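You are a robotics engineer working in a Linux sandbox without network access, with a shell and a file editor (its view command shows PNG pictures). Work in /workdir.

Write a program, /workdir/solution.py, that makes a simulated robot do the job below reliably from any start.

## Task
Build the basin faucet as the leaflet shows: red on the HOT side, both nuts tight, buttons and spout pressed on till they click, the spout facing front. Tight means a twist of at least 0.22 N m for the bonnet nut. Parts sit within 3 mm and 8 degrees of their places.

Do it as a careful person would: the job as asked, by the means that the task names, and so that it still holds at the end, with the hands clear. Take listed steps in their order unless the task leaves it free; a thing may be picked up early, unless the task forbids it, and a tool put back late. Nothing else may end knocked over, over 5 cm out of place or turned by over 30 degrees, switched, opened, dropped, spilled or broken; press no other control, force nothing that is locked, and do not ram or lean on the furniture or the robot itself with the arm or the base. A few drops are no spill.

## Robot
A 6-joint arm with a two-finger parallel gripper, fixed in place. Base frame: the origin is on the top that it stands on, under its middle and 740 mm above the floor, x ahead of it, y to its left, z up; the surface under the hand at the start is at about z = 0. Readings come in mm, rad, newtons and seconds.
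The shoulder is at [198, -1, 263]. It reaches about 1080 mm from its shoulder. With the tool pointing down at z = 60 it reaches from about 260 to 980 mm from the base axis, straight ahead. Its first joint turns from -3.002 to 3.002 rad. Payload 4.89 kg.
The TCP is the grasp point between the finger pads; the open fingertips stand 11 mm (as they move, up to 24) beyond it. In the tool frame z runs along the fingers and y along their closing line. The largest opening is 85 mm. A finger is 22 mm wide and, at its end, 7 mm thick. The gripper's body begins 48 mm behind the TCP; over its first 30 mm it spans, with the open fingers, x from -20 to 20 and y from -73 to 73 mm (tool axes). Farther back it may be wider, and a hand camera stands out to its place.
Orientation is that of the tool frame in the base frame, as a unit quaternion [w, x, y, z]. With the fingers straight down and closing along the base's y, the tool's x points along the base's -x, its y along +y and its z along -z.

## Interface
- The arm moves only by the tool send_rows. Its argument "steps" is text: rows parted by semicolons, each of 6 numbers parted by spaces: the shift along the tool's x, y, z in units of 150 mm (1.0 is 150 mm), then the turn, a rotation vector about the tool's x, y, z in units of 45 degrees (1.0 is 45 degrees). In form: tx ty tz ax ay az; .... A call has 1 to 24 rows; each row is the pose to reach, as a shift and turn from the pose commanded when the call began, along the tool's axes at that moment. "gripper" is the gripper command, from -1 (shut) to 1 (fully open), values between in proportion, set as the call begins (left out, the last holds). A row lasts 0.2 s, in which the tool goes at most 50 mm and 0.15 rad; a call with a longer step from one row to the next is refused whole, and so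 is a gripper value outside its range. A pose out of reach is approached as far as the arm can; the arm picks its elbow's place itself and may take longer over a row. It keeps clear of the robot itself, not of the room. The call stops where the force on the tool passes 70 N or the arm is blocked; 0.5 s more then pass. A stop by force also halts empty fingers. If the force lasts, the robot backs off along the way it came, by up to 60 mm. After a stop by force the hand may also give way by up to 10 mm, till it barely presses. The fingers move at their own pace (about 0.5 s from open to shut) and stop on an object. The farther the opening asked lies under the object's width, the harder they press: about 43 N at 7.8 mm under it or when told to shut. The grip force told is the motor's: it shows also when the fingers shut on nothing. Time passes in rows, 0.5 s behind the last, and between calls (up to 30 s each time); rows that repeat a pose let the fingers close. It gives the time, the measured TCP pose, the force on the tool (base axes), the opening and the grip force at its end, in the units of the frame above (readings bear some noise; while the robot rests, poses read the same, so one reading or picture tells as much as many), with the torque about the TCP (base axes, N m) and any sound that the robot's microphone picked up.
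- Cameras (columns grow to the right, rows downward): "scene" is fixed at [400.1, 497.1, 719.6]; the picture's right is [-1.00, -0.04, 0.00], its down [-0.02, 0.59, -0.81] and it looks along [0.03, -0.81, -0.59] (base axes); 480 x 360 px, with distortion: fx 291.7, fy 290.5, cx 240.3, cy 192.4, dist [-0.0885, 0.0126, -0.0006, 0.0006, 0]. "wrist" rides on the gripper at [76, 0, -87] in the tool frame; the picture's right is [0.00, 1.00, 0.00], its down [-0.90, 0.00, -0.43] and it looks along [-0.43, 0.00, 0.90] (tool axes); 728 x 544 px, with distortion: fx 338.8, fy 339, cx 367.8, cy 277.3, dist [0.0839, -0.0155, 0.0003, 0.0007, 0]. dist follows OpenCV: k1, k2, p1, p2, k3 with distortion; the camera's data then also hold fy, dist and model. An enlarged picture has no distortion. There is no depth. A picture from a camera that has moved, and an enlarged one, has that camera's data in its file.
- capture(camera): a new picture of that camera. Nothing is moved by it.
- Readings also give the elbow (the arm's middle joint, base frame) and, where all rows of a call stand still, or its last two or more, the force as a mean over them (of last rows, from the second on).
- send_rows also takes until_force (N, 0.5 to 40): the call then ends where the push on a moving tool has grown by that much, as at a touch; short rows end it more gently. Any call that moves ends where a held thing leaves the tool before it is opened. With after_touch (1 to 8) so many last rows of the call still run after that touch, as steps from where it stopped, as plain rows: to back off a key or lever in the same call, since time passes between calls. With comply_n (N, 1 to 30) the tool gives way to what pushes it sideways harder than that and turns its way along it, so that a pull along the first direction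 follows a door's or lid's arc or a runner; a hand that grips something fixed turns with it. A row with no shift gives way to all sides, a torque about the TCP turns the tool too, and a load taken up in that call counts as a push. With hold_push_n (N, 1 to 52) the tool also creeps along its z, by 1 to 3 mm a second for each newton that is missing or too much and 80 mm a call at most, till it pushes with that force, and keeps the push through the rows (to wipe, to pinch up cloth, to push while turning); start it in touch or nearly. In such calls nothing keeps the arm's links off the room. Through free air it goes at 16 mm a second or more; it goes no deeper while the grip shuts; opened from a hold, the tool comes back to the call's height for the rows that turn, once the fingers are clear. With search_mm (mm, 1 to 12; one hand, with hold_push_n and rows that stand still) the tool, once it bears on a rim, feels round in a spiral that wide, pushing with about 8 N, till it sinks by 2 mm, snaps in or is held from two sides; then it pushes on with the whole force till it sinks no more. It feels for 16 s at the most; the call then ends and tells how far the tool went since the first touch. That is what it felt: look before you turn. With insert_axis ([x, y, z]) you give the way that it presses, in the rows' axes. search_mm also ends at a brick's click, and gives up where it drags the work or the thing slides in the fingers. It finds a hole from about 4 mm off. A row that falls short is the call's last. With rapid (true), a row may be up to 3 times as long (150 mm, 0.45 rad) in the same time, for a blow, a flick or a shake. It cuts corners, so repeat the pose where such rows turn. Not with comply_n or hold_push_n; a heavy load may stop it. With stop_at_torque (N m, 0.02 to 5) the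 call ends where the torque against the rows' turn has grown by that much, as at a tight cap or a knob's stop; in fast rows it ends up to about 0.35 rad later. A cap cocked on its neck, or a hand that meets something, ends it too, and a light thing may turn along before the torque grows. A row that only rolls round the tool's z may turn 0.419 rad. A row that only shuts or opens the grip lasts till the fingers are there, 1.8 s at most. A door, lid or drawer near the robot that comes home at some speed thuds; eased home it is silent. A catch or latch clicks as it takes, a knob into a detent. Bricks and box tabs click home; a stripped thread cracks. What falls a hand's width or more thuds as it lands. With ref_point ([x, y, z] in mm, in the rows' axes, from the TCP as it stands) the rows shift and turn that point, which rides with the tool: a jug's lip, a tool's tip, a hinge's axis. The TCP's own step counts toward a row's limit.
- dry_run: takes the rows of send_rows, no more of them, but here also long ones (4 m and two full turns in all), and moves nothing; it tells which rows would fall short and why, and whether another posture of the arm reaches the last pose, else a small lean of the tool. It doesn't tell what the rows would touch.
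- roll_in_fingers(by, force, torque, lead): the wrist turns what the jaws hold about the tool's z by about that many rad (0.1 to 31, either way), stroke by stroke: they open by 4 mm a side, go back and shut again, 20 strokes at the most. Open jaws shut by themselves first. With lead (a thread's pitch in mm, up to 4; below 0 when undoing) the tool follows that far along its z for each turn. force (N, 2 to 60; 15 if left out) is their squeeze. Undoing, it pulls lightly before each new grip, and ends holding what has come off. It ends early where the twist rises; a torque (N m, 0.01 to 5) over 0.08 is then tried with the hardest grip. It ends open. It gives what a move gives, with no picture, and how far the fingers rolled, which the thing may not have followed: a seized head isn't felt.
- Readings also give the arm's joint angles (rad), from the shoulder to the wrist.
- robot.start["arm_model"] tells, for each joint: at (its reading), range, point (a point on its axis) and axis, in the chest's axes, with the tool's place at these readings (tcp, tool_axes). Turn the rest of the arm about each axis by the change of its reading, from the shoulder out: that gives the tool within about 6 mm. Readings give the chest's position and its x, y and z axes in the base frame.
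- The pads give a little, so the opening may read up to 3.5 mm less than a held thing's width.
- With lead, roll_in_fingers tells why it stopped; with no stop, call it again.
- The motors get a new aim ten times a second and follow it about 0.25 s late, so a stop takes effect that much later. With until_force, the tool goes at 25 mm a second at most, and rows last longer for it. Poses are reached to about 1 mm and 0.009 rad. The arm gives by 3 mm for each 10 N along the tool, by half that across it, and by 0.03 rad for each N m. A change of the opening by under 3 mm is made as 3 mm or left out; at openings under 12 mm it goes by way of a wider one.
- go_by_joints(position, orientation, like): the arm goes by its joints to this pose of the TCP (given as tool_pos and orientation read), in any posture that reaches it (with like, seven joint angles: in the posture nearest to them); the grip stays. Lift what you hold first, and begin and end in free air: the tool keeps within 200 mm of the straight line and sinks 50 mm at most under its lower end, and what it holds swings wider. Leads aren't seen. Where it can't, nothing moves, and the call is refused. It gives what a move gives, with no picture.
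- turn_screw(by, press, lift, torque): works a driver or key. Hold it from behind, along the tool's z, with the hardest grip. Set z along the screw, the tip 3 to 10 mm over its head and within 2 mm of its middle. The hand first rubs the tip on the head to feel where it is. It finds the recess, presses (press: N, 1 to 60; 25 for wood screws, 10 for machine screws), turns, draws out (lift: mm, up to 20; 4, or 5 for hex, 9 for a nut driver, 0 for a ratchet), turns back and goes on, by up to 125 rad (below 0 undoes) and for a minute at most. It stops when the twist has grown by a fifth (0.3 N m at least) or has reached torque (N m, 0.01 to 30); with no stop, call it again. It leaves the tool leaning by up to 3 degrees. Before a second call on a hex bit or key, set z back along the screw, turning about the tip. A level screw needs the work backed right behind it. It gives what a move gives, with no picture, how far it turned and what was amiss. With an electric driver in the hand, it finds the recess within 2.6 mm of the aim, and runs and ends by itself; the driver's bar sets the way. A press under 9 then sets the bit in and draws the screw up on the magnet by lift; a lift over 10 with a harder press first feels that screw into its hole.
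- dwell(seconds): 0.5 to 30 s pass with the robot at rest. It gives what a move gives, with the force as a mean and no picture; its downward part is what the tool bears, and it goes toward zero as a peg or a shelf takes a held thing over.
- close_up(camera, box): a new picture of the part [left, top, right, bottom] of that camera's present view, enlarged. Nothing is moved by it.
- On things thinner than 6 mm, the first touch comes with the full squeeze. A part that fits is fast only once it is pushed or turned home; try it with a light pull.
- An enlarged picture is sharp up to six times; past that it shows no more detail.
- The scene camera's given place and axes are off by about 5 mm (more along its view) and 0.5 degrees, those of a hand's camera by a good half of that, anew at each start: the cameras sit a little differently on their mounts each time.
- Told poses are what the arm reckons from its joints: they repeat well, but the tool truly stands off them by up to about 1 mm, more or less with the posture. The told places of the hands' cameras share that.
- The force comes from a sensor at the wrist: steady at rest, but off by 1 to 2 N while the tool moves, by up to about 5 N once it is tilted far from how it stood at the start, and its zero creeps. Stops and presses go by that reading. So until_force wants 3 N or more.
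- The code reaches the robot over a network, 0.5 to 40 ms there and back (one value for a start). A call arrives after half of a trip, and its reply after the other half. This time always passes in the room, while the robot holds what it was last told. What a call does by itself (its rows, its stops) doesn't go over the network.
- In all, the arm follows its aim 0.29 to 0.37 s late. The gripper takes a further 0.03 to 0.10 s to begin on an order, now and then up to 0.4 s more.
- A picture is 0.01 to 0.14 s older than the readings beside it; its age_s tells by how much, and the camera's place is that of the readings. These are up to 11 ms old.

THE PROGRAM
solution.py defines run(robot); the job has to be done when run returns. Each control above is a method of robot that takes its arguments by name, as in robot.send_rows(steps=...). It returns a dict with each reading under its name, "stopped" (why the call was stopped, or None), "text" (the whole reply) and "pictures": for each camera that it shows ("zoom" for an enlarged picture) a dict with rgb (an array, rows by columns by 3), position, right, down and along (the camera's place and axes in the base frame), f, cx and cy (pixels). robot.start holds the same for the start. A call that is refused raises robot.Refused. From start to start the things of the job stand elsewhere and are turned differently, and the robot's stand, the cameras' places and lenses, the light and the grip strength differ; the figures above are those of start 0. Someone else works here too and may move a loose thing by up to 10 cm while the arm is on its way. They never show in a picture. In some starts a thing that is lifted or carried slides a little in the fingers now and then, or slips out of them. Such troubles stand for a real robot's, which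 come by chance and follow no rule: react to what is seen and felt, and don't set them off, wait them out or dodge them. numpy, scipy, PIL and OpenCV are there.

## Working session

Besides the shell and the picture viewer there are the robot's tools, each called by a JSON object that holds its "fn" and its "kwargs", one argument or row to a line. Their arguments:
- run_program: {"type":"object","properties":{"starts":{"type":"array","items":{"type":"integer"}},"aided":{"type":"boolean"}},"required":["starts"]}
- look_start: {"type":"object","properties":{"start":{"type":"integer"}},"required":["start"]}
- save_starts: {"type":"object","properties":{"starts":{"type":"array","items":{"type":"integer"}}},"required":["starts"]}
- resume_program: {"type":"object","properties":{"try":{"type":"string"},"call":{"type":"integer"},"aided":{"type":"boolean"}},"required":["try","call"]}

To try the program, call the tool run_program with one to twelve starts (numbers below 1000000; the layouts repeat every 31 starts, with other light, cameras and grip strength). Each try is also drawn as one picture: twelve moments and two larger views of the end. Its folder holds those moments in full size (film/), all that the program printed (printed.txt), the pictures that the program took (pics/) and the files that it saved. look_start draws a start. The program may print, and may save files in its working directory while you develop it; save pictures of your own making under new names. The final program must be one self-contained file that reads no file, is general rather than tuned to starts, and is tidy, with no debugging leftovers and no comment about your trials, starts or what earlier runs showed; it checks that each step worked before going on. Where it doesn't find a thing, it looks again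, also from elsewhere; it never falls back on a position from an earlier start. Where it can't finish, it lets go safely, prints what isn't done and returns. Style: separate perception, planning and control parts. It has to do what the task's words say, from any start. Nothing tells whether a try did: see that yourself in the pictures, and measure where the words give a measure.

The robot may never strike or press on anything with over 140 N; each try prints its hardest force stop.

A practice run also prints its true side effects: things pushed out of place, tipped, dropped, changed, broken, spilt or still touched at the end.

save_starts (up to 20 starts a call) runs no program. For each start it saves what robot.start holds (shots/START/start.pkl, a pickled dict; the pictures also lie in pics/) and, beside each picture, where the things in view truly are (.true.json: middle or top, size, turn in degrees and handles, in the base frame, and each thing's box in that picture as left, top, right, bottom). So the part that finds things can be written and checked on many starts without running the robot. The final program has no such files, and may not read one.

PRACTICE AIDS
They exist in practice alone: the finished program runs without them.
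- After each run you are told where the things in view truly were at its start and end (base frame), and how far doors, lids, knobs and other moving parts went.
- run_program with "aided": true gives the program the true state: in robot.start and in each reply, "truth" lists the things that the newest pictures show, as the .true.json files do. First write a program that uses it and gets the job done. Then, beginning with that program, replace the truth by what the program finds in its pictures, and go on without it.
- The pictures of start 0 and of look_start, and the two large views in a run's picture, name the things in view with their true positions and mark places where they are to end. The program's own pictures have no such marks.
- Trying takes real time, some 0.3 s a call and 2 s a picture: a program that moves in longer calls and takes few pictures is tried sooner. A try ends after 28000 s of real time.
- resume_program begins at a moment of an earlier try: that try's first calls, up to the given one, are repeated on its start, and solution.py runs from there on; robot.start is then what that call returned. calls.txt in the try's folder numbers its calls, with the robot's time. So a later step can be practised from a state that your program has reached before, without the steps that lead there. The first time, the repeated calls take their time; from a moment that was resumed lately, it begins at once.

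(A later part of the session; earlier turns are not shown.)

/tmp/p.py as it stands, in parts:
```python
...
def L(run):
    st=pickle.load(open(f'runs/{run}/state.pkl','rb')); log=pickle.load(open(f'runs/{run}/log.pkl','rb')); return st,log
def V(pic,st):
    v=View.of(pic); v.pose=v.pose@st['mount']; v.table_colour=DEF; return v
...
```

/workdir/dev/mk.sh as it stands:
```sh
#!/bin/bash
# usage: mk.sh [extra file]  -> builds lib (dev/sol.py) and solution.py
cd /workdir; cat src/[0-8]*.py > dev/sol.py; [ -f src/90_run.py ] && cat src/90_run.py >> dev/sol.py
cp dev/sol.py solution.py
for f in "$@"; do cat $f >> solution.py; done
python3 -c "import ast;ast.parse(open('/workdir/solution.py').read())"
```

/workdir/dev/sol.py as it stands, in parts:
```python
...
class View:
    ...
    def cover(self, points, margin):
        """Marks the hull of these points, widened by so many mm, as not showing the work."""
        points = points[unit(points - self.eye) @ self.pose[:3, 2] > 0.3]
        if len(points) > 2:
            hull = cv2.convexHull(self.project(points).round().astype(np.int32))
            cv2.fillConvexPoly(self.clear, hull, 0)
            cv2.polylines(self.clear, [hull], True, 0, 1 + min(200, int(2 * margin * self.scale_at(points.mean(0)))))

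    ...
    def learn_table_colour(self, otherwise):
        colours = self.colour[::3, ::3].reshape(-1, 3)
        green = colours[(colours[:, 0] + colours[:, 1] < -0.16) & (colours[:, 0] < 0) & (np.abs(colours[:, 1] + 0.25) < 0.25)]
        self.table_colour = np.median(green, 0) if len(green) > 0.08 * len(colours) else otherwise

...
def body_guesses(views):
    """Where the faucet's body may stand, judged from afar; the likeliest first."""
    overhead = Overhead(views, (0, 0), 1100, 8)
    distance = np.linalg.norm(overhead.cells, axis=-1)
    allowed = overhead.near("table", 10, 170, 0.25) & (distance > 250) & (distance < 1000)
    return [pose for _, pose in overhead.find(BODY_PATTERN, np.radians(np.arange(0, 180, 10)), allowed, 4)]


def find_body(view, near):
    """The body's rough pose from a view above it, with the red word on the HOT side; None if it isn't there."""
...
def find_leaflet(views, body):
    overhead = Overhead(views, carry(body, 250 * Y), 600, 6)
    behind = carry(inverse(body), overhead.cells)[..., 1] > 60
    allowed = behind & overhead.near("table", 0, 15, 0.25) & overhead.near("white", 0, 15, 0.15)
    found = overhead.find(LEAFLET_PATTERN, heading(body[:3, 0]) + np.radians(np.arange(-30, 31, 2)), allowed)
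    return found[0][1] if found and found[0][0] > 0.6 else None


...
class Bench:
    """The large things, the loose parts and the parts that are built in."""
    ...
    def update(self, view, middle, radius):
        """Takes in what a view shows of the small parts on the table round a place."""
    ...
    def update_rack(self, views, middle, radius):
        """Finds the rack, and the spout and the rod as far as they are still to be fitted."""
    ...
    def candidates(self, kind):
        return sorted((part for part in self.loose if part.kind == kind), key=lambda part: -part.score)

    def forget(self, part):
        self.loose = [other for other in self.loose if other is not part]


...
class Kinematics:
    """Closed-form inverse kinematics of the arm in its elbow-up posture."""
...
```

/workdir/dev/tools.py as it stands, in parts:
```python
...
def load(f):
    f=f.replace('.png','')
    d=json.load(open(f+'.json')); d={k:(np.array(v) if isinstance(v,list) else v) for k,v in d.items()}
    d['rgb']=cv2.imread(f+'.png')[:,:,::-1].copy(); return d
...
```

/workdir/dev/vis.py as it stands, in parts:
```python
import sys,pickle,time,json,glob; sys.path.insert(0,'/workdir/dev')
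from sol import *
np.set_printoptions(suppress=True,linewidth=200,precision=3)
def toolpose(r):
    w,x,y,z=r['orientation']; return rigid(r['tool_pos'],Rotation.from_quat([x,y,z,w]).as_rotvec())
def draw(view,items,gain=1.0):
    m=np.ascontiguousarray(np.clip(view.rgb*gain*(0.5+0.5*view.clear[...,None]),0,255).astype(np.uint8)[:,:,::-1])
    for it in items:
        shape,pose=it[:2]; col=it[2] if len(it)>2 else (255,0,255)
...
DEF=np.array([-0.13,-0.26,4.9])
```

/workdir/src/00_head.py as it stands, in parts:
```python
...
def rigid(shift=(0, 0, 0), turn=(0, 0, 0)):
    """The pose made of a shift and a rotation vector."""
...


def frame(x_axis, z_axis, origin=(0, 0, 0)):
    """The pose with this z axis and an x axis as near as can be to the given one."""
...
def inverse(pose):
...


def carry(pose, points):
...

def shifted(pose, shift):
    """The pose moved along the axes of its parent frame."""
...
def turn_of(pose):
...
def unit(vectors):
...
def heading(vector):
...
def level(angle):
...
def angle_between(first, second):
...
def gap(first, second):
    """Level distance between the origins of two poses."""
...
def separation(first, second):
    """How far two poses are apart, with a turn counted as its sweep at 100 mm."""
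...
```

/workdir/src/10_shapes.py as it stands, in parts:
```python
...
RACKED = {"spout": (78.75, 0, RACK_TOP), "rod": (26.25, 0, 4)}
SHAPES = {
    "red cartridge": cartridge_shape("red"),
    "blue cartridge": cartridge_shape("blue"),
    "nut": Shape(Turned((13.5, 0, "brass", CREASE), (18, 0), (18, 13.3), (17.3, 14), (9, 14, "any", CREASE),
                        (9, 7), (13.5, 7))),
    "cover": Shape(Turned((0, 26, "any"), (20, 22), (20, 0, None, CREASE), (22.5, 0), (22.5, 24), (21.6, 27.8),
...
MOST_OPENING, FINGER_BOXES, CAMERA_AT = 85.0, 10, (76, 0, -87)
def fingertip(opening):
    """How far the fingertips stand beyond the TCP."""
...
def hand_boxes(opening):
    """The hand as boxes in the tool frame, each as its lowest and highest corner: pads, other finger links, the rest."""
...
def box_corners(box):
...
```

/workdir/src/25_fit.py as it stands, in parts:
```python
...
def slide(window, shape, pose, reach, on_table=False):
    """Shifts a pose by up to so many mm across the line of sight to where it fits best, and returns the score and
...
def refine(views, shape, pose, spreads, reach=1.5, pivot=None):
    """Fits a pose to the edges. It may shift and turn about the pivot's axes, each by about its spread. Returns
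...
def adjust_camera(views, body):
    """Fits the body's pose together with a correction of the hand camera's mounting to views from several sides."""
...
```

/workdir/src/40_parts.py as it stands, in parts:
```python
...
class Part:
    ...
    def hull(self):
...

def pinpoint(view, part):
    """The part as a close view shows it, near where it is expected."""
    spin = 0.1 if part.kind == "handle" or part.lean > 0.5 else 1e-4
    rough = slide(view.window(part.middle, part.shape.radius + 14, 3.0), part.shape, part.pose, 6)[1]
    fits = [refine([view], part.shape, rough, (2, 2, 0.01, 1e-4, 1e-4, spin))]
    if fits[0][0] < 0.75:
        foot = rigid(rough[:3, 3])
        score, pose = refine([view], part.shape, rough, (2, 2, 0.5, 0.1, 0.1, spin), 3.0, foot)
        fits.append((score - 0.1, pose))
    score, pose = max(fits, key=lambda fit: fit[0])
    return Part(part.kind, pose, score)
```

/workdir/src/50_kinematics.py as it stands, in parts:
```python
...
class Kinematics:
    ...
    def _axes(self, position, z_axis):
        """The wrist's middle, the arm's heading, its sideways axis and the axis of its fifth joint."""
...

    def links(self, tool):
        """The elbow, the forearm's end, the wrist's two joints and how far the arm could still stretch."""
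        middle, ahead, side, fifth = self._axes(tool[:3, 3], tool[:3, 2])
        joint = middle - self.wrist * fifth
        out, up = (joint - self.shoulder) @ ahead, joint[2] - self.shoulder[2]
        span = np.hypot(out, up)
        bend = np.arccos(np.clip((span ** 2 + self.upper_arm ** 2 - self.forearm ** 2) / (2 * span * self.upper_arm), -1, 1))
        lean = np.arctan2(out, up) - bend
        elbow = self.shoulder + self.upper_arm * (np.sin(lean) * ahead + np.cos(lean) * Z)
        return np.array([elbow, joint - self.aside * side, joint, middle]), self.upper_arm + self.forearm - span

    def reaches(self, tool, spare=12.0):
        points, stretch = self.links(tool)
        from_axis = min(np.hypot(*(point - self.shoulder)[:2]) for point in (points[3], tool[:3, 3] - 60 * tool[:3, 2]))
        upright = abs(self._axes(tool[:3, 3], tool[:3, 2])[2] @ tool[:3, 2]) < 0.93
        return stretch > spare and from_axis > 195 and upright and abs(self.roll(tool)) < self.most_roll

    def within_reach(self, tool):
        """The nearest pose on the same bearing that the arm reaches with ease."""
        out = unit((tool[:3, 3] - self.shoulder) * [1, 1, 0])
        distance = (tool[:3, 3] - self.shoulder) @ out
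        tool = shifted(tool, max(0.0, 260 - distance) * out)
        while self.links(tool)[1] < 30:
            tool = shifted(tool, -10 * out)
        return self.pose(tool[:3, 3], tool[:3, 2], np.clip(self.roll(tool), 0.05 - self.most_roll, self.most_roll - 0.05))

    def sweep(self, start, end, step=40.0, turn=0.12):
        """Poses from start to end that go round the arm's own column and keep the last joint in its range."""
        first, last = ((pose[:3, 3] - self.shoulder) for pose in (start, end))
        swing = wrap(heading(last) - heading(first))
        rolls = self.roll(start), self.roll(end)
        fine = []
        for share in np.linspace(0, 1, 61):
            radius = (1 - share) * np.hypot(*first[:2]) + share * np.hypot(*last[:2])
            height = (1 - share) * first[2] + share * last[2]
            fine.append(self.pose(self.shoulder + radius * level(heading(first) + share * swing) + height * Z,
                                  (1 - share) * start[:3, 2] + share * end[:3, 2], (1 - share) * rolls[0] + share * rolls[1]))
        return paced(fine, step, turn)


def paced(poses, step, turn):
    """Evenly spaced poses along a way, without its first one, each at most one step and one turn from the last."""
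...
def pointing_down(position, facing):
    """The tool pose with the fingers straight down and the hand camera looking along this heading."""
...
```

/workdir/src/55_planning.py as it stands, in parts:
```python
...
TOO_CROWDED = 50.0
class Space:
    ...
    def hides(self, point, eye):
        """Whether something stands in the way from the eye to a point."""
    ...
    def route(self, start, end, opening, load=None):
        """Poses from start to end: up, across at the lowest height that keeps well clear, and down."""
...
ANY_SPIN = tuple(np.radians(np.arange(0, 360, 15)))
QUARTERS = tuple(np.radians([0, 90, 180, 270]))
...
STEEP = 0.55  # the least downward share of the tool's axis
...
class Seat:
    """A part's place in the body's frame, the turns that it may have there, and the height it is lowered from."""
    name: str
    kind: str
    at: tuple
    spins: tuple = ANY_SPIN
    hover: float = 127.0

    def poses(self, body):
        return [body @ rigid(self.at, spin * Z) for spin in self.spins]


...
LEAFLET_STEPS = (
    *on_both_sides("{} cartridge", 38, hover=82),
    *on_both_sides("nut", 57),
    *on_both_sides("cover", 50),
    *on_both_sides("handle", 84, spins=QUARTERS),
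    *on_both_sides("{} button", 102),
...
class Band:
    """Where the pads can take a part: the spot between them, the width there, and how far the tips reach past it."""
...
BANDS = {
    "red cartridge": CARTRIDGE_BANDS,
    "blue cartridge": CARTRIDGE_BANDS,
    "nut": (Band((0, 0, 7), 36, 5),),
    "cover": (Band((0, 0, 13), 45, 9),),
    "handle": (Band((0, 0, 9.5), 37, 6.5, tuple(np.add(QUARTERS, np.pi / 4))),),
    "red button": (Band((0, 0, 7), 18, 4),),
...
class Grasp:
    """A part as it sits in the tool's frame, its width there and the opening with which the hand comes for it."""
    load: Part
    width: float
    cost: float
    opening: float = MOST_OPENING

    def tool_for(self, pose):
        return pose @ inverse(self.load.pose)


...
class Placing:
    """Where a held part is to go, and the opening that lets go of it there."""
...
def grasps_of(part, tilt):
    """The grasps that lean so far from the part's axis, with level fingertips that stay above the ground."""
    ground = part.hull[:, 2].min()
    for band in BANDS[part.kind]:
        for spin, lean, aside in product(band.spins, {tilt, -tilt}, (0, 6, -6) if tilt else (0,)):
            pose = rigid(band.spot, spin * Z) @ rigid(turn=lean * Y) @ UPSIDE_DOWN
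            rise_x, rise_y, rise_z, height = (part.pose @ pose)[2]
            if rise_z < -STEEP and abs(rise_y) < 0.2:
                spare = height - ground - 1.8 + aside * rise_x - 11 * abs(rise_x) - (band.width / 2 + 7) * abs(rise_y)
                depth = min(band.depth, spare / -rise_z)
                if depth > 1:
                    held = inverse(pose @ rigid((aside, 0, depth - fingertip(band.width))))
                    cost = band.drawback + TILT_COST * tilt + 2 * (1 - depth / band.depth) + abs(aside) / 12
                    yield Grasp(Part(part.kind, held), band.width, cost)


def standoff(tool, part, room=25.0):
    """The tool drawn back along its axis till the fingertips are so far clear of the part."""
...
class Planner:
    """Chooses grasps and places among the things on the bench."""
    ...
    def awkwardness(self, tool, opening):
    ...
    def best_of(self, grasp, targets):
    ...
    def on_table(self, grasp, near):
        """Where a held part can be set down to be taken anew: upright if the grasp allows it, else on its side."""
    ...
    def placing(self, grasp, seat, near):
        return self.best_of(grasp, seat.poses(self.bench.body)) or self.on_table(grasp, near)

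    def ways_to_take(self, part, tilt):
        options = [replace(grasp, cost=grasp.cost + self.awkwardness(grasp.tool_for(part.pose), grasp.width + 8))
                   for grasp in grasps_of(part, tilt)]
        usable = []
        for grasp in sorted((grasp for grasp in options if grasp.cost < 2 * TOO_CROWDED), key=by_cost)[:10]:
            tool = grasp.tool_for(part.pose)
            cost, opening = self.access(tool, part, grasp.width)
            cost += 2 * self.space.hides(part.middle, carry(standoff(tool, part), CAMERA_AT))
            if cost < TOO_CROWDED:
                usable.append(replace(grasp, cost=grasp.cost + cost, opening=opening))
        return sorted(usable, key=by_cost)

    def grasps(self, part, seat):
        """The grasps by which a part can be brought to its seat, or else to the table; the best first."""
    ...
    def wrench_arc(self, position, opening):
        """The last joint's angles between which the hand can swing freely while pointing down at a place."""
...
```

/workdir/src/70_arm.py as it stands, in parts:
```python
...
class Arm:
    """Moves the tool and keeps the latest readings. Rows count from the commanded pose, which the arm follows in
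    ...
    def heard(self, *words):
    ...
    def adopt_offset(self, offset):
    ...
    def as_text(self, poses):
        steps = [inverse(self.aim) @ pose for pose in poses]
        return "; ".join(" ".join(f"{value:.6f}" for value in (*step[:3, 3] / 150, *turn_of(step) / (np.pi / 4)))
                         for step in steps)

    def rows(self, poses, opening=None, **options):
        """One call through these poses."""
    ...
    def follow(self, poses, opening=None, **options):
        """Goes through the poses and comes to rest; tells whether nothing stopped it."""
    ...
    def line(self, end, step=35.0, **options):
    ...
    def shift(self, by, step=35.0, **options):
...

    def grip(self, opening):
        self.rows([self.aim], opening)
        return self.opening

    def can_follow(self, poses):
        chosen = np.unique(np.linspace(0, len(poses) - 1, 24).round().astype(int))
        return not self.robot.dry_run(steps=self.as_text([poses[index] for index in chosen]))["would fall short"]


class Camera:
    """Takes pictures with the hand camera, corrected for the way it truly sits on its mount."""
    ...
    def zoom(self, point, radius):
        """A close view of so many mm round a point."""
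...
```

```bash
cd /workdir && python3 - <<'E'
p='/workdir/src/50_kinematics.py'; s=open(p).read()
a=s.index('    def links(self, tool):'); b=s.index('    def sweep(')
s=s[:a]+'''    def links(self, tool):
        """The elbow, the forearm's end and the wrist's two joints, and the span from the shoulder to the wrist."""
        middle, ahead, side, fifth = self._axes(tool[:3, 3], tool[:3, 2])
        joint = middle - self.wrist * fifth
        out, up = (joint - self.shoulder) @ ahead, joint[2] - self.shoulder[2]
        span = np.hypot(out, up)
        bend = np.arccos(np.clip((span ** 2 + self.upper_arm ** 2 - self.forearm ** 2) / (2 * span * self.upper_arm), -1, 1))
        lean = np.arctan2(out, up) - bend
        elbow = self.shoulder + self.upper_arm * (np.sin(lean) * ahead + np.cos(lean) * Z)
        return np.array([elbow, joint - self.aside * side, joint, middle]), span

    def spare(self, tool):
        """How far the arm could still fold up and how far it could still stretch."""
        points, span = self.links(tool)
        return min(span - 155, np.hypot(*(points[3] - self.shoulder)[:2]) - 222), self.upper_arm + self.forearm - 10 - span

    def reaches(self, tool):
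        side = self._axes(tool[:3, 3], tool[:3, 2])[2]
        return min(self.spare(tool)) > 0 and abs(side @ tool[:3, 2]) < 0.93 and abs(self.roll(tool)) < self.most_roll

    def within_reach(self, tool):
        """The nearest pose on the same bearing that the arm reaches."""
        out = unit((tool[:3, 3] - self.shoulder) * [1, 1, 0])
        for _ in range(100):
            fold, stretch = self.spare(tool)
            if min(fold, stretch) > 2:
                break
            tool = shifted(tool, (6 if fold < stretch else -6) * out)
        return self.pose(tool[:3, 3], tool[:3, 2], np.clip(self.roll(tool), 0.01 - self.most_roll, self.most_roll - 0.01))

'''+s[b:]
open(p,'w').write(s)

p='/workdir/src/70_arm.py'; s=open(p).read()
s=s.replace('''        steps = [inverse(self.aim) @ pose for pose in poses]
        return "; ".join(" ".join(f"{value:.6f}" for value in (*step[:3, 3] / 150, *turn_of(step) / (np.pi / 4)))
                         for step in steps)
''','''        rows, turn = [], np.zeros(3)
        for step in (inverse(self.aim) @ pose for pose in poses):
            turn = min((turn_of(step) + laps * 2 * np.pi * unit(turn_of(step)) for laps in (0, -1, 1)),
                       key=lambda option: np.linalg.norm(option - turn))
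            rows.append(" ".join(f"{value:.6f}" for value in (*step[:3, 3] / 150, *turn / (np.pi / 4))))
        return "; ".join(rows)
''')
s=s.replace('''        return not self.robot.dry_run(steps=self.as_text([poses[index] for index in chosen]))["would fall short"]''',
'''        return not self.robot.dry_run(steps=self.as_text([poses[index] for index in chosen])).get("would fall short")''')
open(p,'w').write(s)

p='/workdir/src/55_planning.py'; s=open(p).read()
s=s.replace('''    spins: tuple = ANY_SPIN
    drawback: float = 0.0
''','''    spins: tuple = ANY_SPIN
    drawback: float = 0.0
    most_tilt: float = np.pi
''')
s=s.replace('''    "handle": (Band((0, 0, 9.5), 37, 6.5, tuple(np.add(QUARTERS, np.pi / 4))),),''','''    "handle": (Band((0, 0, 9.5), 37, 6.5, tuple(np.add(QUARTERS, np.pi / 4)), most_tilt=0.25),
               Band((0, 0, 9.5), 57, 6.5, QUARTERS, 3)),''')
s=s.replace('''    """A part as it sits in the tool's frame, its width there and the opening with which the hand comes for it."""
    load: Part
    width: float
    cost: float
''','''    """A part as it sits in the tool's frame, its width there, whether it can be fitted from this grasp, and the
    opening with which the hand comes for it."""
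    load: Part
    width: float
    cost: float
    can_fit: bool
''')
s=s.replace('''            if rise_z < -STEEP and abs(rise_y) < 0.2:''','''            if rise_z < -STEEP and abs(rise_y) < 0.2 and tilt <= band.most_tilt:''')
s=s.replace('''                    yield Grasp(Part(part.kind, held), band.width, cost)''','''                    yield Grasp(Part(part.kind, held), band.width, cost, part.kind in RACKED or tilt == band.drawback == 0)''')
s=s.replace('''        return self.best_of(grasp, seat.poses(self.bench.body)) or self.on_table(grasp, near)
''','''        return grasp.can_fit and self.best_of(grasp, seat.poses(self.bench.body)) or self.on_table(grasp, near)

    def viewpoints(self, point, height):
        """Poses from which the hand camera sees a point, with the tool so high over it; the handiest first."""
        tools = [self.kinematics.within_reach(self.kinematics.pose(point + height * Z, -Z, roll))
                 for roll in (self.roll, *np.arange(-2.8, 2.81, 0.4))]
        return sorted(tools, key=lambda tool: self.awkwardness(tool, 60) + 0.05 * gap(tool @ rigid((-30, 0, 0)), rigid(point))
                      + 3 * self.space.hides(point, carry(tool, CAMERA_AT)))
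''')
open(p,'w').write(s)

p='/workdir/src/40_parts.py'; s=open(p).read()
s=s[:s.index('def pinpoint(')]+'''def spin_spread(part):
    """How freely a fit may turn a part about the vertical; a round one that stands shows no such turn."""
    return 0.1 if part.kind in ("handle", "spout") or 0.5 < part.lean < 2.6 else 1e-4


def pinpoint(view, part):
    """The part as a close view shows it, shifted on its level from where it is expected."""
    rough = slide(view.window(part.middle, part.shape.radius + 12, 2.5), part.shape, part.pose, 5)[1]
    score, pose = refine([view], part.shape, rough, (2, 2, 0.01, 1e-4, 1e-4, spin_spread(part) / 3))
    return Part(part.kind, pose, score)


def fit_freely(views, part):
    """The part as close views from several sides show it, however it leans."""
    fits = []
    for reaches in ((2,), (5, 2), (9, 5, 2)):
        pose = part.pose
        for reach in reaches:
            score, pose = refine(views, part.shape, pose, (3, 3, 2, 0.08, 0.08, spin_spread(part)), reach)
        fits.append(Part(part.kind, pose, score))
    return max(fits, key=lambda fit: fit.score)


def fit_in_hand(view, part, tool):
    """A held part as a close view shows it, if it has only settled between the pads."""
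    swing = 0.02 if part.shape.radius > 33 else 0.004
    score, pose = refine([view], part.shape, part.pose, (1.5, 0.7, 0.05, 0.003, swing, spin_spread(part) / 10), 1.5,
                         tool @ rigid(15 * Z))
    return Part(part.kind, pose, score)


def fit_slipped(view, part, tool):
    """A held part as a close view shows it, if it may have slid down or swung between the pads."""
    pads = tool @ rigid(15 * Z)
    window = view.window(part.middle, part.shape.radius + 20, 3.0)
    rough = [slide(window, part.shape, shifted(pads @ rigid(turn=swing * Y) @ inverse(pads) @ part.pose, -sink * Z), 3)
             for sink in (0, 2, 4, 7, 10, 14) for swing in (0, 0.1, -0.1, 0.22, -0.22, 0.36, -0.36)]
    fits = [refine([view], part.shape, pose, (1.0, 0.7, 1.5, 0.005, 0.06, spin_spread(part) / 10), 1.5, pads)
            for _, pose in sorted(rough, key=lambda fit: -fit[0])[:4]]
    score, pose = max(fits, key=lambda fit: fit[0])
    return Part(part.kind, pose, score)


def part_on_axis(view, kind, poses, most_rise):
    """A part that stands at one of these poses, or up to so far above it."""
    shape = SHAPES[kind]
    window = view.window(carry(poses[0], shape.middle + most_rise / 2 * Z), shape.radius + most_rise / 2 + 6, 3.0)
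    rough = [slide(window, shape, shifted(pose, rise * Z), 1) for pose in poses for rise in np.arange(0, most_rise + 1, 2)]
    likelihood, pose = max(rough, key=lambda fit: fit[0])
    part = Part(kind, pose)
    lean = 0.03 if kind in RACKED else 0.005
    score, pose = refine([view], shape, pose, (0.15, 0.15, 2, lean, lean, spin_spread(part)), 1.5, pose)
    return Part(kind, pose, np.sqrt(likelihood * score))


'''
open(p,'w').write(s)

p='/workdir/src/25_fit.py'; s=open(p).read()
s=s.rstrip()+'''


def reading_offset(tools, views):
    """The level shift that brings the tool's readings in line with the camera's, from views at several rolls."""
    terms = np.vstack([np.column_stack([tool[:3, :3], X, Y]) for tool in tools])
    arms = np.concatenate([view.eye - tool[:3, 3] for tool, view in zip(tools, views)])
    return np.r_[np.linalg.lstsq(terms, arms, rcond=None)[0][3:], 0]


'''
open(p,'w').write(s)
E
cat > src/80_skills.py <<'E'
# =====================================================================================================================
# Control: looking, taking and fitting
# =====================================================================================================================

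HIGH = 360.0  # above everything on the bench
CALIBRATION_POSES = ((0, HIGH, 0.0), (0, 230, 0.0), (0, 230, 2.1), (0, 230, -2.1), (90, 300, -1.0))  # x, z, roll
SURVEY_SPOTS = ((250, -170), (-250, -170), (-250, 130), (250, 130))
SEARCH_SPOTS = ((0, 120), (-300, 280), (-430, 30), (-300, -100), (0, -80), (300, -100), (430, 30), (300, 280))
SEAL_GRIP = 22.5
THREAD_PITCH, THREAD_LENGTH, TIGHT_TWIST, LEAST_TWIST = 1.5, 4.5, 0.31, 0.25
MOST_PRESS = 50.0
CLICKS = ("snap", "click")


class Setback(Exception):
    """A step didn't go as planned."""


class Worker:
    """The robot at its bench, with what it knows and what it holds."""

    def __init__(self, robot):
        self.arm = Arm(robot)
        self.camera = Camera(robot, self.arm)
        self.kinematics = self.arm.kinematics
        self.bench, self.grasp = None, None

    def planner(self, without=None):
        return Planner(self.bench, self.kinematics, self.arm.aim, without)

    def move(self, poses, opening=None):
        if not self.arm.follow(poses, opening):
            raise Setback(f"the arm stopped on its way ({self.arm.stopped})")

    def route_to(self, tool, opening=None):
        return self.planner().space.route(self.arm.aim, tool, max(round(self.arm.opening), opening or 0),
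                                          self.grasp and self.grasp.load)

    def travel(self, tool, opening=None):
        self.move(self.route_to(tool, opening), opening)

    def go_straight(self, tool, step=30.0):
        self.move(paced([self.arm.aim, tool], step, 0.12))

    # ----- Looking -----------------------------------------------------------------------------------------------

    def find_bench(self):
        """Finds the faucet's body and calibrates the hand camera on it."""
        arm, kinematics = self.arm, self.kinematics
        guesses = [pose[:3, 3] for pose in body_guesses([self.camera.scene])]
        start = heading(arm.pose[:3, 3] - kinematics.shoulder)
        ring = [kinematics.shoulder + 550 * level(start + swing) for swing in np.arange(0.4, 2.5, 0.5)]
        self.go_straight(shifted(arm.aim, (HIGH - arm.aim[2, 3]) * Z))
        for place in guesses + ring:
            over = pointing_down((*place[:2], HIGH), heading(place - kinematics.shoulder))
            self.move(kinematics.sweep(arm.aim, kinematics.within_reach(over)), MOST_OPENING)
            body = find_body(self.camera.wide(), place)
            if body is not None and self.calibrate(body):
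                return
        raise Setback("the faucet's body wasn't found")

    def calibrate(self, body):
        tools, views = [], []
        for x, z, roll in CALIBRATION_POSES:
            tool = self.kinematics.within_reach(self.kinematics.pose(carry(body, (x, 0, z)), -Z, roll))
            self.move(self.kinematics.sweep(self.arm.aim, tool))
            tools.append(self.arm.pose)
            views.append(self.camera.zoom(carry(body, 60 * Z), 90))
        self.go_straight(shifted(self.arm.aim, (HIGH - self.arm.aim[2, 3]) * Z))
        error, mount, body = adjust_camera(views, body)
        if error > 0.35:
            return False
        self.camera.mount, self.bench = mount, Bench(body)
        self.arm.adopt_offset(reading_offset(tools, views))
        return True

    def look_down(self, spot, facing, height=HIGH):
        """A wide view from above a spot, which like the heading is given in the body's frame."""
        tool = self.bench.body @ pointing_down((*spot, height), facing)
        self.travel(self.kinematics.within_reach(tool), MOST_OPENING)
        return self.camera.wide()

    def survey(self):
        """Maps the bench."""
        bench, views = self.bench, []
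        side = np.sign(carry(inverse(bench.body), self.arm.pose[:3, 3])[0]) or 1
        for facing in (np.pi / 2, np.pi / 4, 3 * np.pi / 4):
            views += [self.look_down((side * x, y), facing) for x, y in SURVEY_SPOTS]
            bench.leaflet = find_leaflet(views, bench.body)
            bench.update_rack(views, bench.body[:3, 3], 560)
            if bench.leaflet is not None and bench.rack is not None:
                break
        for view in views:
            bench.update(view, view.eye, 520)

    def view_from_round(self, point, height, count):
        """Goes to so many viewpoints over a point, each from another side, and yields at each."""
        visited = []
        for tool in self.planner().viewpoints(point, height):
            if len(visited) < count and all(angle_between(tool[:3, 0], other[:3, 0]) > 0.9 for other in visited):
                visited.append(tool)
                self.travel(tool)
                yield

    def search(self, kind, near):
        """Looks for a part round a place, and then all over the bench."""
        bench = self.bench
        for _ in self.view_from_round(near * [1, 1, 0], 270, 2):
            bench.update(self.camera.wide(), near, 330)
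            if bench.candidates(kind):
                return
        for facing in (np.pi / 2, -np.pi / 2):
            for x, y in SEARCH_SPOTS:
                view = self.look_down((x, y - 40 * np.sin(facing)), facing, 320)
                if kind in RACKED:
                    bench.update_rack([view], view.eye, 350)
                bench.update(view, view.eye, 450)
                if bench.candidates(kind):
                    return
        raise Setback(f"no {kind} was found")

    def sight(self, kind):
        """Goes over a loose part of this kind and measures it; None if it isn't there."""
        bench = self.bench
        if not bench.candidates(kind):
            self.search(kind, self.arm.pose[:3, 3])
        expected = bench.candidates(kind)[0]
        height = expected.hull[:, 2].max() + 125 - expected.middle[2]
        views, part = [], None
        for _ in self.view_from_round(expected.middle, height if kind not in RACKED else height - 50, 3):
            if part is None:
                wide = self.camera.wide()
                if kind in RACKED:
                    bench.update_rack([wide], expected.middle, 300)
                bench.update(wide, expected.middle, 220)
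                part = min(bench.candidates(kind), key=lambda other: gap(other.pose, expected.pose), default=None)
                if part is None or gap(part.pose, expected.pose) > 50:
                    return None
                bench.forget(part)
            views.append(self.camera.zoom(part.middle, part.shape.radius + 12))
            if len(views) == 1 and kind not in RACKED and part.lean < 0.1:
                part = pinpoint(views[0], part)
                if part.score > 0.7:
                    break
            bench.loose.append(part)
            bench.forget(part) if False else None
        return part
E
```

```text
(no output)
```

```bash
cd /workdir && python3 - <<'E'
p='/workdir/src/55_planning.py'; s=open(p).read()
a=s.index('    def viewpoints('); b=s.index('    def ways_to_take(')
s=s[:a]+'''    def viewpoints(self, point, height):
        """Poses from which the hand camera sees a point from different sides, with the tool so high over it."""
        wanted = [self.kinematics.pose(point + height * Z, -Z, roll) for roll in (self.roll, *np.arange(-2.8, 2.81, 0.4))]
        options = []
        for tool in map(self.kinematics.within_reach, wanted):
            eye = carry(tool, CAMERA_AT)
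            aslant = angle_between(point - eye, carry(tool, 70 * Z) - eye)
            options.append((self.awkwardness(tool, 60) + 3 * self.space.hides(point, eye) + 5 * max(0, aslant - 0.4), tool))
        chosen = []
        for cost, tool in sorted(options, key=lambda option: option[0]):
            if not chosen or cost < TOO_CROWDED and all(angle_between(tool[:3, 0], other[:3, 0]) > 0.9 for other in chosen):
                chosen.append(tool)
        return chosen

    def upright_at(self, position, opening):
        """The handiest pose that points straight down at a place."""
        tools = [self.kinematics.pose(position, -Z, roll) for roll in (self.roll, *np.arange(-2.8, 2.81, 0.2))]
        return min(tools, key=lambda tool: self.awkwardness(tool, opening))

'''+s[b:]
open(p,'w').write(s)
p='/workdir/src/70_arm.py'; s=open(p).read()
s=s.replace('''    def grip(self, opening):''','''    def roll(self, by, step=0.35, **options):
        angles = np.linspace(0, by, 1 + max(1, int(np.ceil(abs(by) / step))))[1:]
        return self.follow([self.aim @ rigid(turn=angle * Z) for angle in angles], **options)

    def grip(self, opening):''')
open(p,'w').write(s)
p='/workdir/src/80_skills.py'; s=open(p).read()
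s=s[:s.index('    def view_from_round(')]+'''    def search(self, kind, near):
        """Looks for a part round a place, and then all over the bench."""
        bench = self.bench
        for tool in self.planner().viewpoints(near * [1, 1, 0], 270)[:2]:
            self.travel(tool, MOST_OPENING)
            bench.update(self.camera.wide(), near, 330)
            if bench.candidates(kind):
                return
        for facing, (x, y) in product((np.pi / 2, -np.pi / 2), SEARCH_SPOTS):
            view = self.look_down((x, y - 40 * np.sin(facing)), facing, 320)
            if kind in RACKED:
                bench.update_rack([view], view.eye, 350)
            bench.update(view, view.eye, 450)
            if bench.candidates(kind):
                return
        raise Setback(f"no {kind} was found")

    def close_view(self, part):
        return self.camera.zoom(part.middle, part.shape.radius + 12)

    def sight(self, expected):
        """Goes over a loose part and measures it; None if it isn't there."""
        bench, kind = self.bench, expected.kind
        height = expected.hull[:, 2].max() + (75 if kind in RACKED else 125) - expected.middle[2]
        first, *others = self.planner().viewpoints(expected.middle, height)[:3]
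        self.travel(first, 60)
        wide = self.camera.wide()
        if kind in RACKED:
            bench.update_rack([wide], expected.middle, 300)
        bench.update(wide, expected.middle, 220)
        part = min(bench.candidates(kind), key=lambda other: gap(other.pose, expected.pose), default=None)
        if part is None or gap(part.pose, expected.pose) > 50:
            return None
        views = [self.close_view(part)]
        seen = pinpoint(views[0], part)
        if kind in RACKED or part.lean > 0.1 or seen.score < 0.7:
            for tool in others:
                self.travel(tool)
                views.append(self.close_view(part))
            seen = fit_freely(views, part)
        if seen.score < 0.25:
            bench.forget(part)
            return None
        part.pose = seen.pose
        return part

    def find(self, kind):
        near = self.arm.pose[:3, 3]
        for _ in range(6):
            if not self.bench.candidates(kind):
                self.search(kind, near)
            expected = self.bench.candidates(kind)[0]
            part, near = self.sight(expected), expected.middle
            if part is not None:
                return part
        raise Setback(f"no {kind} was seen clearly")

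    def inspect(self, seat, most_rise=8):
        """The part that stands on a seat or somewhat above it, if there is one."""
        poses = seat.poses(self.bench.body)[:1]
        part = Part(seat.kind, poses[0])
        view = self.camera.zoom(part.middle + most_rise / 2 * Z, part.shape.radius + most_rise / 2 + 8)
        part = part_on_axis(view, seat.kind, poses, most_rise)
        return part if part.score > 0.3 else None

    # ----- Taking and carrying -----------------------------------------------------------------------------------

    def take(self, seat):
        """Finds a part for this seat and lifts it."""
        arm, part = self.arm, self.find(seat.kind)
        for grasp in self.planner(part).grasps(part, seat):
            tool = grasp.tool_for(part.pose)
            way = self.route_to(standoff(tool, part), grasp.opening)
            if arm.can_follow([*way, tool]):
                break
        else:
            part.score /= 2
            raise Setback(f"there is no room to take the {part.kind}")
        self.move(way, grasp.opening)
        seen = pinpoint(self.close_view(part), part)
        if seen.score < 0.25 or gap(seen.pose, part.pose) > 4:
            raise Setback(f"the {part.kind} is no longer where it was")
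        tool = grasp.tool_for(seen.pose)
        outer = standoff(tool, seen)
        self.go_straight(outer)
        if not arm.line(tool, 5, until_force=6) and separation(arm.pose, tool) > 2.5:
            self.go_straight(outer)
            raise Setback(f"the fingers met something on their way to the {part.kind}")
        width = arm.grip(SEAL_GRIP if part.kind == "seal" else 0)
        if abs(width + 0.5 - grasp.width) > 3.5:
            arm.grip(grasp.opening)
            self.go_straight(outer)
            raise Setback(f"the fingers closed to {width:.0f} mm and missed the {part.kind}")
        self.bench.forget(part)
        self.grasp = replace(grasp, load=Part(part.kind, inverse(arm.pose) @ seen.pose))
        self.measure_load(settling=True)
        self.go_straight(shifted(arm.aim, 32 * (seen.pose[:3, 2] if seen.lean < 0.2 else Z)), 12)

    def held(self):
        return Part(self.grasp.load.kind, self.arm.pose @ self.grasp.load.pose)

    def measure_load(self, settling=False):
        """Looks at the held part and notes how it sits in the hand; returns how far that has changed."""
        expected, tool, before = self.held(), self.arm.pose, self.grasp.load
        view = self.close_view(expected)
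        seen = fit_in_hand(view, expected, tool)
        moved = np.linalg.norm(seen.middle - expected.middle)
        if seen.score < 0.45 or not settling and (moved > 0.7 or seen.score < 0.8 * before.score):
            seen = max(seen, fit_slipped(view, expected, tool), key=lambda part: part.score)
        if seen.score < 0.2:
            raise Setback(f"the {seen.kind} doesn't sit in the hand as it should")
        self.grasp.load = Part(seen.kind, inverse(tool) @ seen.pose, seen.score)
        return separation(before.pose, self.grasp.load.pose)

    def bring(self, seat):
        """Carries the held part to over its seat, or over a free spot if it has to be taken anew."""
        near = self.held().middle
        for _ in range(3):
            placing = self.planner().placing(self.grasp, seat, near)
            if placing is None:
                raise Setback(f"there is no room to set the {seat.kind} down")
            hover = shifted(placing.pose, (seat.hover - seat.at[2] if placing.on_seat else 20) * Z)
            self.travel(self.grasp.tool_for(hover))
            if self.measure_load() < 8:
                break
        self.go_straight(self.grasp.tool_for(hover))
        rest = np.round(hover[:3, 3] - self.held().pose[:3, 3]) * [1, 1, 0]
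        if rest.any():
            self.go_straight(shifted(self.arm.aim, rest))
        return placing

    # ----- Fitting -----------------------------------------------------------------------------------------------

    def height_over(self, pose):
        return self.held().pose[2, 3] - pose[2, 3]

    def lower(self, pose, push):
        """Lowers the held part towards a pose till it bears with this force."""
        self.arm.shift(-(self.height_over(pose) + 2 + 0.4 * push) * Z, 4, until_force=push)

    def insert(self, seat, pose):
        """Lowers the held part onto its seat, feeling for the way in where it catches."""
        arm, slack = self.arm, {"nut": THREAD_LENGTH + 2, "spout": 5}.get(seat.kind, 2.5)
        self.lower(pose, 5)
        for reach in (2, 3, 4):
            if self.height_over(pose) < slack or arm.heard(*CLICKS):
                return
            if seat.kind != "seal":
                arm.rows([arm.aim] * 3, hold_push_n=12, search_mm=reach, insert_axis=list(-arm.aim[2, :3]))
            self.lower(pose, 12)
        if self.height_over(pose) > slack:
            raise Setback(f"the {seat.kind} stuck {self.height_over(pose):.0f} mm above its seat")

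    def press(self, travel):
        """Pushes down, harder each time, till something clicks."""
        deepest = self.arm.aim[2, 3] - travel
        for push in (12, 20, 30, 40):
            if not self.arm.heard(*CLICKS):
                self.arm.shift((deepest - 0.4 * push - self.arm.aim[2, 3]) * Z, 2.5, until_force=push)
        if not self.arm.heard(*CLICKS):
            self.arm.rows([self.arm.aim] * 15, hold_push_n=MOST_PRESS)

    def release(self, opening):
        part, self.grasp = self.held(), None
        self.arm.grip(opening)
        self.go_straight(standoff(self.arm.aim, part))
        return part

    def press_button(self, button):
        """Presses a button home with the tips of the shut fingers."""
        top = carry(button.pose, (button.shape.hull[:, 2].max() + fingertip(0) + 5) * Z)
        tool = self.planner(button).upright_at(top, 0)
        self.travel(shifted(tool, 15 * Z), 0)
        self.go_straight(tool)
        self.press(10)
        self.go_straight(shifted(tool, 25 * Z))

    def tighten(self, nut):
        """Runs a nut down its thread stroke by stroke and pulls it tight."""
        arm, (band,) = self.arm, BANDS["nut"]
        position, opening = carry(nut.pose, (band.spot[2] - band.depth + fingertip(band.width)) * Z), band.width + 11
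        first, last = self.planner(nut).wrench_arc(position, opening)
        tool, turned, twist = self.kinematics.pose(position, -Z, first), 0.0, 0.0
        self.travel(shifted(tool, 45 * Z), opening)
        arm.line(tool, 5, until_force=6)
        while twist < LEAST_TWIST and turned < 45:
            sunk = min(THREAD_LENGTH, THREAD_PITCH * turned / (2 * np.pi))
            arm.roll(first - self.kinematics.roll(arm.aim))
            self.go_straight(shifted(tool, -sunk * Z))
            if arm.grip(band.width - 3) < band.width - 2.5 and False:
                raise Setback("the nut isn't between the fingers")
            if not arm.roll(last - first, stop_at_torque=0.12):
                twist = self.pull_tight(last + 0.15)
            turned += self.kinematics.roll(arm.aim) - first
            arm.grip(opening)
        self.go_straight(shifted(arm.aim, 60 * Z))
        if twist < LEAST_TWIST:
            raise Setback("the nut didn't come tight")

    def pull_tight(self, last_roll):
        """Turns the gripped nut slowly and returns the greatest twist that it took."""
        arm, twists = self.arm, [0.0]
        arm.grip(0)
        while max(twists) < TIGHT_TWIST and self.kinematics.roll(arm.aim) < last_roll:
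            arm.roll(0.04)
            twists.append(arm.moment[2])
            if len(twists) > 6 and twists[-1] < twists[-6] + 0.02:
                break
        arm.roll(-0.02)
        return max(twists)

    def build_in(self, seat):
        """Does one step of the leaflet and checks it."""
        self.arm.sounds.clear()
        for _ in range(4):
            if self.grasp is None:
                self.take(seat)
            placing = self.bring(seat)
            if placing.on_seat:
                break
            self.lower(placing.pose, 4)
            self.bench.loose.append(self.release(placing.opening))
        else:
            raise Setback(f"the {seat.kind} couldn't be taken in a way to fit it")
        self.insert(seat, placing.pose)
        if seat.kind == "spout":
            self.press(22)
        self.release(placing.opening)
        part = self.inspect(seat)
        if part is None:
            raise Setback(f"the {seat.kind} isn't on its seat")
        if seat.kind == "nut":
            self.tighten(part)
            part = self.inspect(seat)
        elif "button" in seat.kind and not self.arm.heard(*CLICKS):
            self.press_button(part)
            part = self.inspect(seat)
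        self.bench.fitted.append(Part(seat.kind, placing.pose))

    def recover(self):
        """Gets the hand clear after a setback."""
        arm = self.arm
        if self.grasp is not None and abs(arm.opening - self.grasp.width) > 4:
            self.grasp = None
        arm.shift(40 * Z, 10)


E
cat > src/90_run.py <<'E'
# =====================================================================================================================
# The job
# =====================================================================================================================

ATTEMPTS = 5


def run(robot):
    worker = Worker(robot)
    worker.find_bench()
    worker.survey()
    for seat in LEAFLET_STEPS:
        for attempt in range(ATTEMPTS):
            try:
                worker.build_in(seat)
                break
            except Setback as setback:
                print(f"{seat.name}: {setback}")
                worker.recover()
        else:
            print("Not done:", seat.name)
            break
    worker.arm.shift(80 * Z)
E
cat > dev/dbg.py <<'E'


# ---------------- development trace ----------------
import pickle as _pk, time as _time, traceback as _tb
np.set_printoptions(suppress=True, linewidth=220, precision=2)
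_LOG=[]; _F=open('trace.txt','w'); _S={'t':0,'n':0,'w':None,'truth':[]}
def _p(*a): print(f"[{_S['n']} {_S['t']:.0f}s]",*a,file=_F,flush=True)
def _b(p):
    w=_S['w']
    return (carry(inverse(w.bench.body),p) if w and w.bench else np.array(p)).round(1)
def _d(x):
    if isinstance(x,Part): return f"{x.kind}@{_b(x.pose[:3,3])} lean{np.degrees(x.lean):.1f} q{x.score:.2f}"
    if isinstance(x,Grasp): return f"Grasp(c{x.cost:.1f} o{x.opening:.0f} w{x.width} fit{int(x.can_fit)} tilt{np.degrees(np.pi-x.load.lean):.0f} {x.load.pose[:3,3]})"
    if isinstance(x,Placing): return f"Placing(c{x.cost:.1f} o{x.opening:.0f} seat{int(x.on_seat)} {_b(x.pose[:3,3])})"
    if isinstance(x,Seat): return x.name
    if isinstance(x,(list,tuple)): return '['+', '.join(map(_d,x[:3]))+']'
    if isinstance(x,(float,np.floating)): return f"{x:.2f}"
    if isinstance(x,np.ndarray): return str(x.round(2)) if x.size<7 else ''
    return '' if isinstance(x,(View,Worker,Planner,Bench,Shape)) else str(x)
def _wrap(owner,name,args=True,keep=False):
    f=owner[name] if isinstance(owner,dict) else getattr(owner,name)
    def g(*a,**k):
        t=_time.process_time(); r=f(*a,**k); t=_time.process_time()-t
        _p(name,' '.join(s for s in map(_d,a) if s) if args else '','->',_d(r),f'({t:.1f}s)' if t>1.5 else '')
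        return r
    if isinstance(owner,dict): owner[name]=g
    else: setattr(owner,name,g)
for _n in ('pinpoint','fit_freely','fit_in_hand','fit_slipped','part_on_axis','part_on_rack','reading_offset'): _wrap(globals(),_n,False)
_wrap(Planner,'grasps'); _wrap(Planner,'wrench_arc'); _wrap(Worker,'bring'); _wrap(Worker,'measure_load'); _wrap(Worker,'pull_tight'); _wrap(Worker,'search'); _wrap(Worker,'build_in')
_up=Bench.update
def _update(self,view,middle,radius):
    _up(self,view,middle,radius); _p('bench',', '.join(f"{p.kind[:7]}{_b(p.middle)[:2].round().astype(int)}{p.score:.2f}"+(f" L{np.degrees(p.lean):.0f}" if p.lean>0.1 else '') for p in self.loose if np.linalg.norm((p.middle-middle)[:2])<radius))
Bench.update=_update
_ac=adjust_camera
def adjust_camera(v,b):
    r=_ac(v,b); _p('calib',round(r[0],3),r[1][:3,3],turn_of(r[1])*1000,r[2][:3,3],turn_of(r[2])*1000); return r
_si=Setback.__init__
def _sinit(self,*a): _si(self,*a); _p('SETBACK',*a)
Setback.__init__=_sinit
_wi=Worker.__init__
def _winit(self,r): _S['w']=self; _wi(self,r)
Worker.__init__=_winit
class _Robot:
    def __init__(s,r): s.r=r; s.start=r.start; s.Refused=r.Refused
    def __getattr__(s,name):
        f=getattr(s.r,name)
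        def g(**k):
            r=f(**k); _S['n']+=1; _S['t']=r.get('time',_S['t']); w=_S['w']
            if r.get('truth'): _S['truth']=r['truth']
            if name in('capture','close_up'):
                pic=r['pictures']['wrist' if name=='capture' else 'zoom']
                _LOG.append(dict(n=_S['n'],pic={k:v for k,v in pic.items() if k!='rgb'},jpg=cv2.imencode('.png',pic['rgb'])[1],tool=w.arm.pose,opening=w.arm.opening,mount=w.camera.mount,table=w.camera.table_colour,truth=r.get('truth'),load=w.grasp and (w.grasp.load.kind,w.grasp.load.pose),
                    bench=w.bench and dict(body=w.bench.body,rack=w.bench.rack,leaflet=w.bench.leaflet,loose=[(p.kind,p.pose,p.score) for p in w.bench.loose],fitted=[(p.kind,p.pose) for p in w.bench.fitted])))
                if w.bench and r.get('truth'):
                    near=[t for t in r['truth'] if np.hypot(*(np.array(t['centre'])-w.arm.pose[:3,3])[:2])<25]
                    if near: _p('   truth',[(t['name'][-6:],tuple(_b(t['centre'])[:2].tolist()),t['foot_top_z'][0],t['tilt'],t['yaw']) for t in near[-3:]])
            elif name=='dry_run':
                if r.get('would fall short'): _p('  dry',r['would fall short'][-140:])
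            else:
                o={a:b for a,b in k.items() if a not in('steps','insert_axis')}
                extra=[l for l in r['text'].split('\n') if l.split(':')[0] not in ('time','tool_pos','orientation','wrist_force','moment','width','gripper_force','joint angles','elbow','chest position','chest axes','mean force',"joints allow a turn about the tool's z of")]
                extra=' | '.join(extra).replace("the force on the tool changed by as much as was asked; the commanded pose now lies on the row's line, as far along as the tool got",'touch')
                n=k.get('steps','').count(';')+1
                if extra or set(o)-{'gripper'} or n<=2:
                    _p('  ',name[:4],n,{a:round(b,2) for a,b in o.items()} or '',_b(np.array(r['tool_pos'])+w.arm.offset),'j6',r['joint angles'][6],'F',r['wrist_force'],'Mz',r['moment'][2],'w',r['width'],'g',r['gripper_force'],extra[:260])
            return r
        return g
_run=run
def run(robot):
    try: _run(_Robot(robot))
    except Exception: _p(_tb.format_exc()); print(_tb.format_exc()[-500:])
    finally: _pk.dump(_LOG,open('log.pkl','wb')); _F.close()
E
dev/mk.sh dev/dbg.py
cat > dev/plan_test.py <<'E'
import sys; sys.path.insert(0,'/workdir/dev')
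from p import *
NAMES={'valve cartridge':'red cartridge','trim cover':'cover','cross handle':'handle','spout seal':'seal','bonnet nut':'nut','index button':'red button'}
for run in sys.argv[1:]:
    st,log=L(run); body=st['body']; kin=Kinematics(st['start0']); b=Bench(body); views=[]
    for t,r,p in log:
        if t!='survey': continue
        v=V(p,st); v.learn_table_colour(DEF); T=toolpose(r)
        for bx in hand_boxes(r['width'])[:10]: v.cover(carry(T,box_corners(bx)),2)
        views.append(v)
    t0=time.time(); b.leaflet=find_leaflet(views,body); b.update_rack(views,body[:3,3],560); print(run,'large',time.time()-t0)
    for v in views: b.update(v,v.eye,520)
    print(time.time()-t0,[(p.kind,round(p.score,2),round(np.degrees(p.lean))) for p in b.loose])
    for seat in LEAFLET_STEPS:
        part=b.candidates(seat.kind)[0]; t0=time.time()
        gs=Planner(b,kin,T,part).grasps(part,seat); t1=time.time(); b.forget(part)
        if gs:
            g=gs[0]; pl=Planner(b,kin,T).placing(g,seat,part.middle)
            tool=g.tool_for(part.pose); way=Planner(b,kin,T).space.route(shifted(tool,32*Z),g.tool_for(shifted(pl.pose,(seat.hover-seat.at[2] if pl.on_seat else 20)*Z)),g.width,g.load)
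            print(f"{seat.name:32s} {t1-t0:.1f}s {time.time()-t1:.1f}s cost {g.cost:.1f} tilt {np.degrees(np.pi-g.load.lean):.0f} open {g.opening} w {g.width} place {pl.cost:.1f} {pl.on_seat} {pl.opening} rows {len(way)} top {max(p[2,3] for p in way):.0f}")
        else: print(seat.name,'NONE',t1-t0)
        b.fitted.append(Part(seat.kind,seat.poses(body)[0]))
E
python3 dev/plan_test.py 015_start26 015_start10
```

```text
015_start26 large 8.37302541732788
16.356025457382202 [('blue button', 0.83, 0), ('handle', 0.8, 0), ('nut', 0.77, 0), ('handle', 0.77, 0), ('red button', 0.72, 0), ('cover', 0.7, 0), ('seal', 0.69, 0), ('nut', 0.57, 0), ('cover', 0.56, 0), ('blue cartridge', 0.5, 100), ('rod', 0.37, 2), ('spout', 0.37, 3), ('red cartridge', 0.34, 0)]
red cartridge on the HOT side    2.0s 0.6s cost 0.3 tilt 0 open 35 w 17 place 0.3 True 35 rows 15 top 137
blue cartridge on the COLD side NONE 0.08663392066955566
nut on the HOT side              2.9s 0.8s cost 1.4 tilt 0 open 54 w 36 place 0.4 True 54 rows 12 top 152
nut on the COLD side             3.1s 0.9s cost 1.5 tilt 0 open 54 w 36 place 0.4 True 54 rows 15 top 152
cover on the HOT side            3.4s 1.0s cost 1.5 tilt 0 open 63 w 45 place 1.3 True 63 rows 16 top 153
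cover on the COLD side           4.7s 1.0s cost 1.5 tilt 0 open 63 w 45 place 1.3 True 63 rows 10 top 153
handle on the HOT side           1.7s 0.4s cost 1.0 tilt 0 open 55 w 37 place 0.3 True 55 rows 15 top 153
handle on the COLD side          1.7s 0.4s cost 1.0 tilt 0 open 55 w 37 place 0.3 True 55 rows 14 top 153
red button on the HOT side       2.4s 0.7s cost 1.7 tilt 0 open 36 w 18 place 0.7 True 36 rows 22 top 154
blue button on the COLD side     2.8s 0.7s cost 1.7 tilt 0 open 36 w 18 place 0.7 True 36 rows 11 top 154
spout seal                       5.4s 0.6s cost 13.0 tilt 0 open 43 w 25 place 11.7 False 43 rows 4 top 58
spout                            0.2s 0.1s cost 0.3 tilt 0 open 34 w 16 place 0.3 True 34 rows 29 top 245
lift rod                         1.3s 0.3s cost 3.0 tilt 0 open 31 w 13 place 2.9 True 31 rows 14 top 247
015_start10 large 7.937484979629517
14.847054719924927 [('handle', 0.78, 0), ('handle', 0.75, 0), ('nut', 0.74, 0), ('blue button', 0.72, 0), ('cover', 0.71, 0), ('nut', 0.68, 0), ('red button', 0.67, 0), ('seal', 0.5, 0), ('cover', 0.49, 0), ('blue cartridge', 0.48, 0), ('rod', 0.39, 2), ('red cartridge', 0.32, 0), ('spout', 0.27, 2)]
red cartridge on the HOT side    2.1s 0.5s cost 0.3 tilt 0 open 35 w 17 place 0.3 True 35 rows 14 top 137
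blue cartridge on the COLD side  2.1s 0.6s cost 0.3 tilt 0 open 35 w 17 place 0.3 True 35 rows 15 top 163
nut on the HOT side              2.9s 0.8s cost 1.4 tilt 0 open 54 w 36 place 0.4 True 54 rows 10 top 152
nut on the COLD side             2.9s 0.8s cost 1.5 tilt 0 open 54 w 36 place 0.4 True 54 rows 17 top 152
cover on the HOT side            3.5s 1.0s cost 1.5 tilt 0 open 63 w 45 place 1.3 True 63 rows 18 top 153
cover on the COLD side           3.9s 1.1s cost 1.5 tilt 0 open 63 w 45 place 1.3 True 63 rows 11 top 153
handle on the HOT side           1.6s 0.4s cost 1.0 tilt 0 open 55 w 37 place 0.3 True 55 rows 14 top 153
handle on the COLD side          0.5s 0.4s cost 1.3 tilt 0 open 55 w 37 place 0.3 True 55 rows 19 top 153
red button on the HOT side       2.5s 0.8s cost 1.8 tilt 0 open 36 w 18 place 0.7 True 36 rows 20 top 154
blue button on the COLD side     2.7s 0.7s cost 1.7 tilt 0 open 36 w 18 place 0.7 True 36 rows 11 top 154
spout seal                       1.2s 0.5s cost 19.4 tilt 24 open 43 w 25 place 12.0 False 43 rows 23 top 110
spout                            0.2s 0.2s cost 0.3 tilt 0 open 34 w 16 place 0.3 True 34 rows 31 top 245
lift rod                         1.3s 0.3s cost 2.9 tilt 0 open 31 w 13 place 2.9 True 31 rows 13 top 247  File "<stdin>", line 32
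    s=s[:s.index('    def view_from_round(')]+'''    def search(self, kind, near):
                                              ^
SyntaxError: unterminated triple-quoted string literal (detected at line 278)
```

```bash
ls -t /tmp/bash_jobs.*/ | head -5; d=$(ls -td /tmp/bash_jobs.*/* | sed -n 2p); ls -la $d
```

```text
0da79f54ffb7
total 128
drwxr-xr-x  9 agent agent  4096 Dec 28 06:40 .
drwxr-xr-x 22 root  root   4096 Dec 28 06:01 ..
drwxr-xr-x  2 agent agent  4096 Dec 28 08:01 dev
drwxr-xr-x  2 agent agent  4096 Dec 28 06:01 pics
drwxr-xr-x 22 agent agent  4096 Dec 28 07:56 runs
drwxr-xr-x 33 agent agent  4096 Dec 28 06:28 shots
-rw-r--r--  1 agent agent 91174 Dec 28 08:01 solution.py
drwxr-xr-x  2 agent agent  4096 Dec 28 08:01 src
drwxr-xr-x  3 agent agent  4096 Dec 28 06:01 start0
drwxr-xr-x  2 agent agent  4096 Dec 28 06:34 v
```

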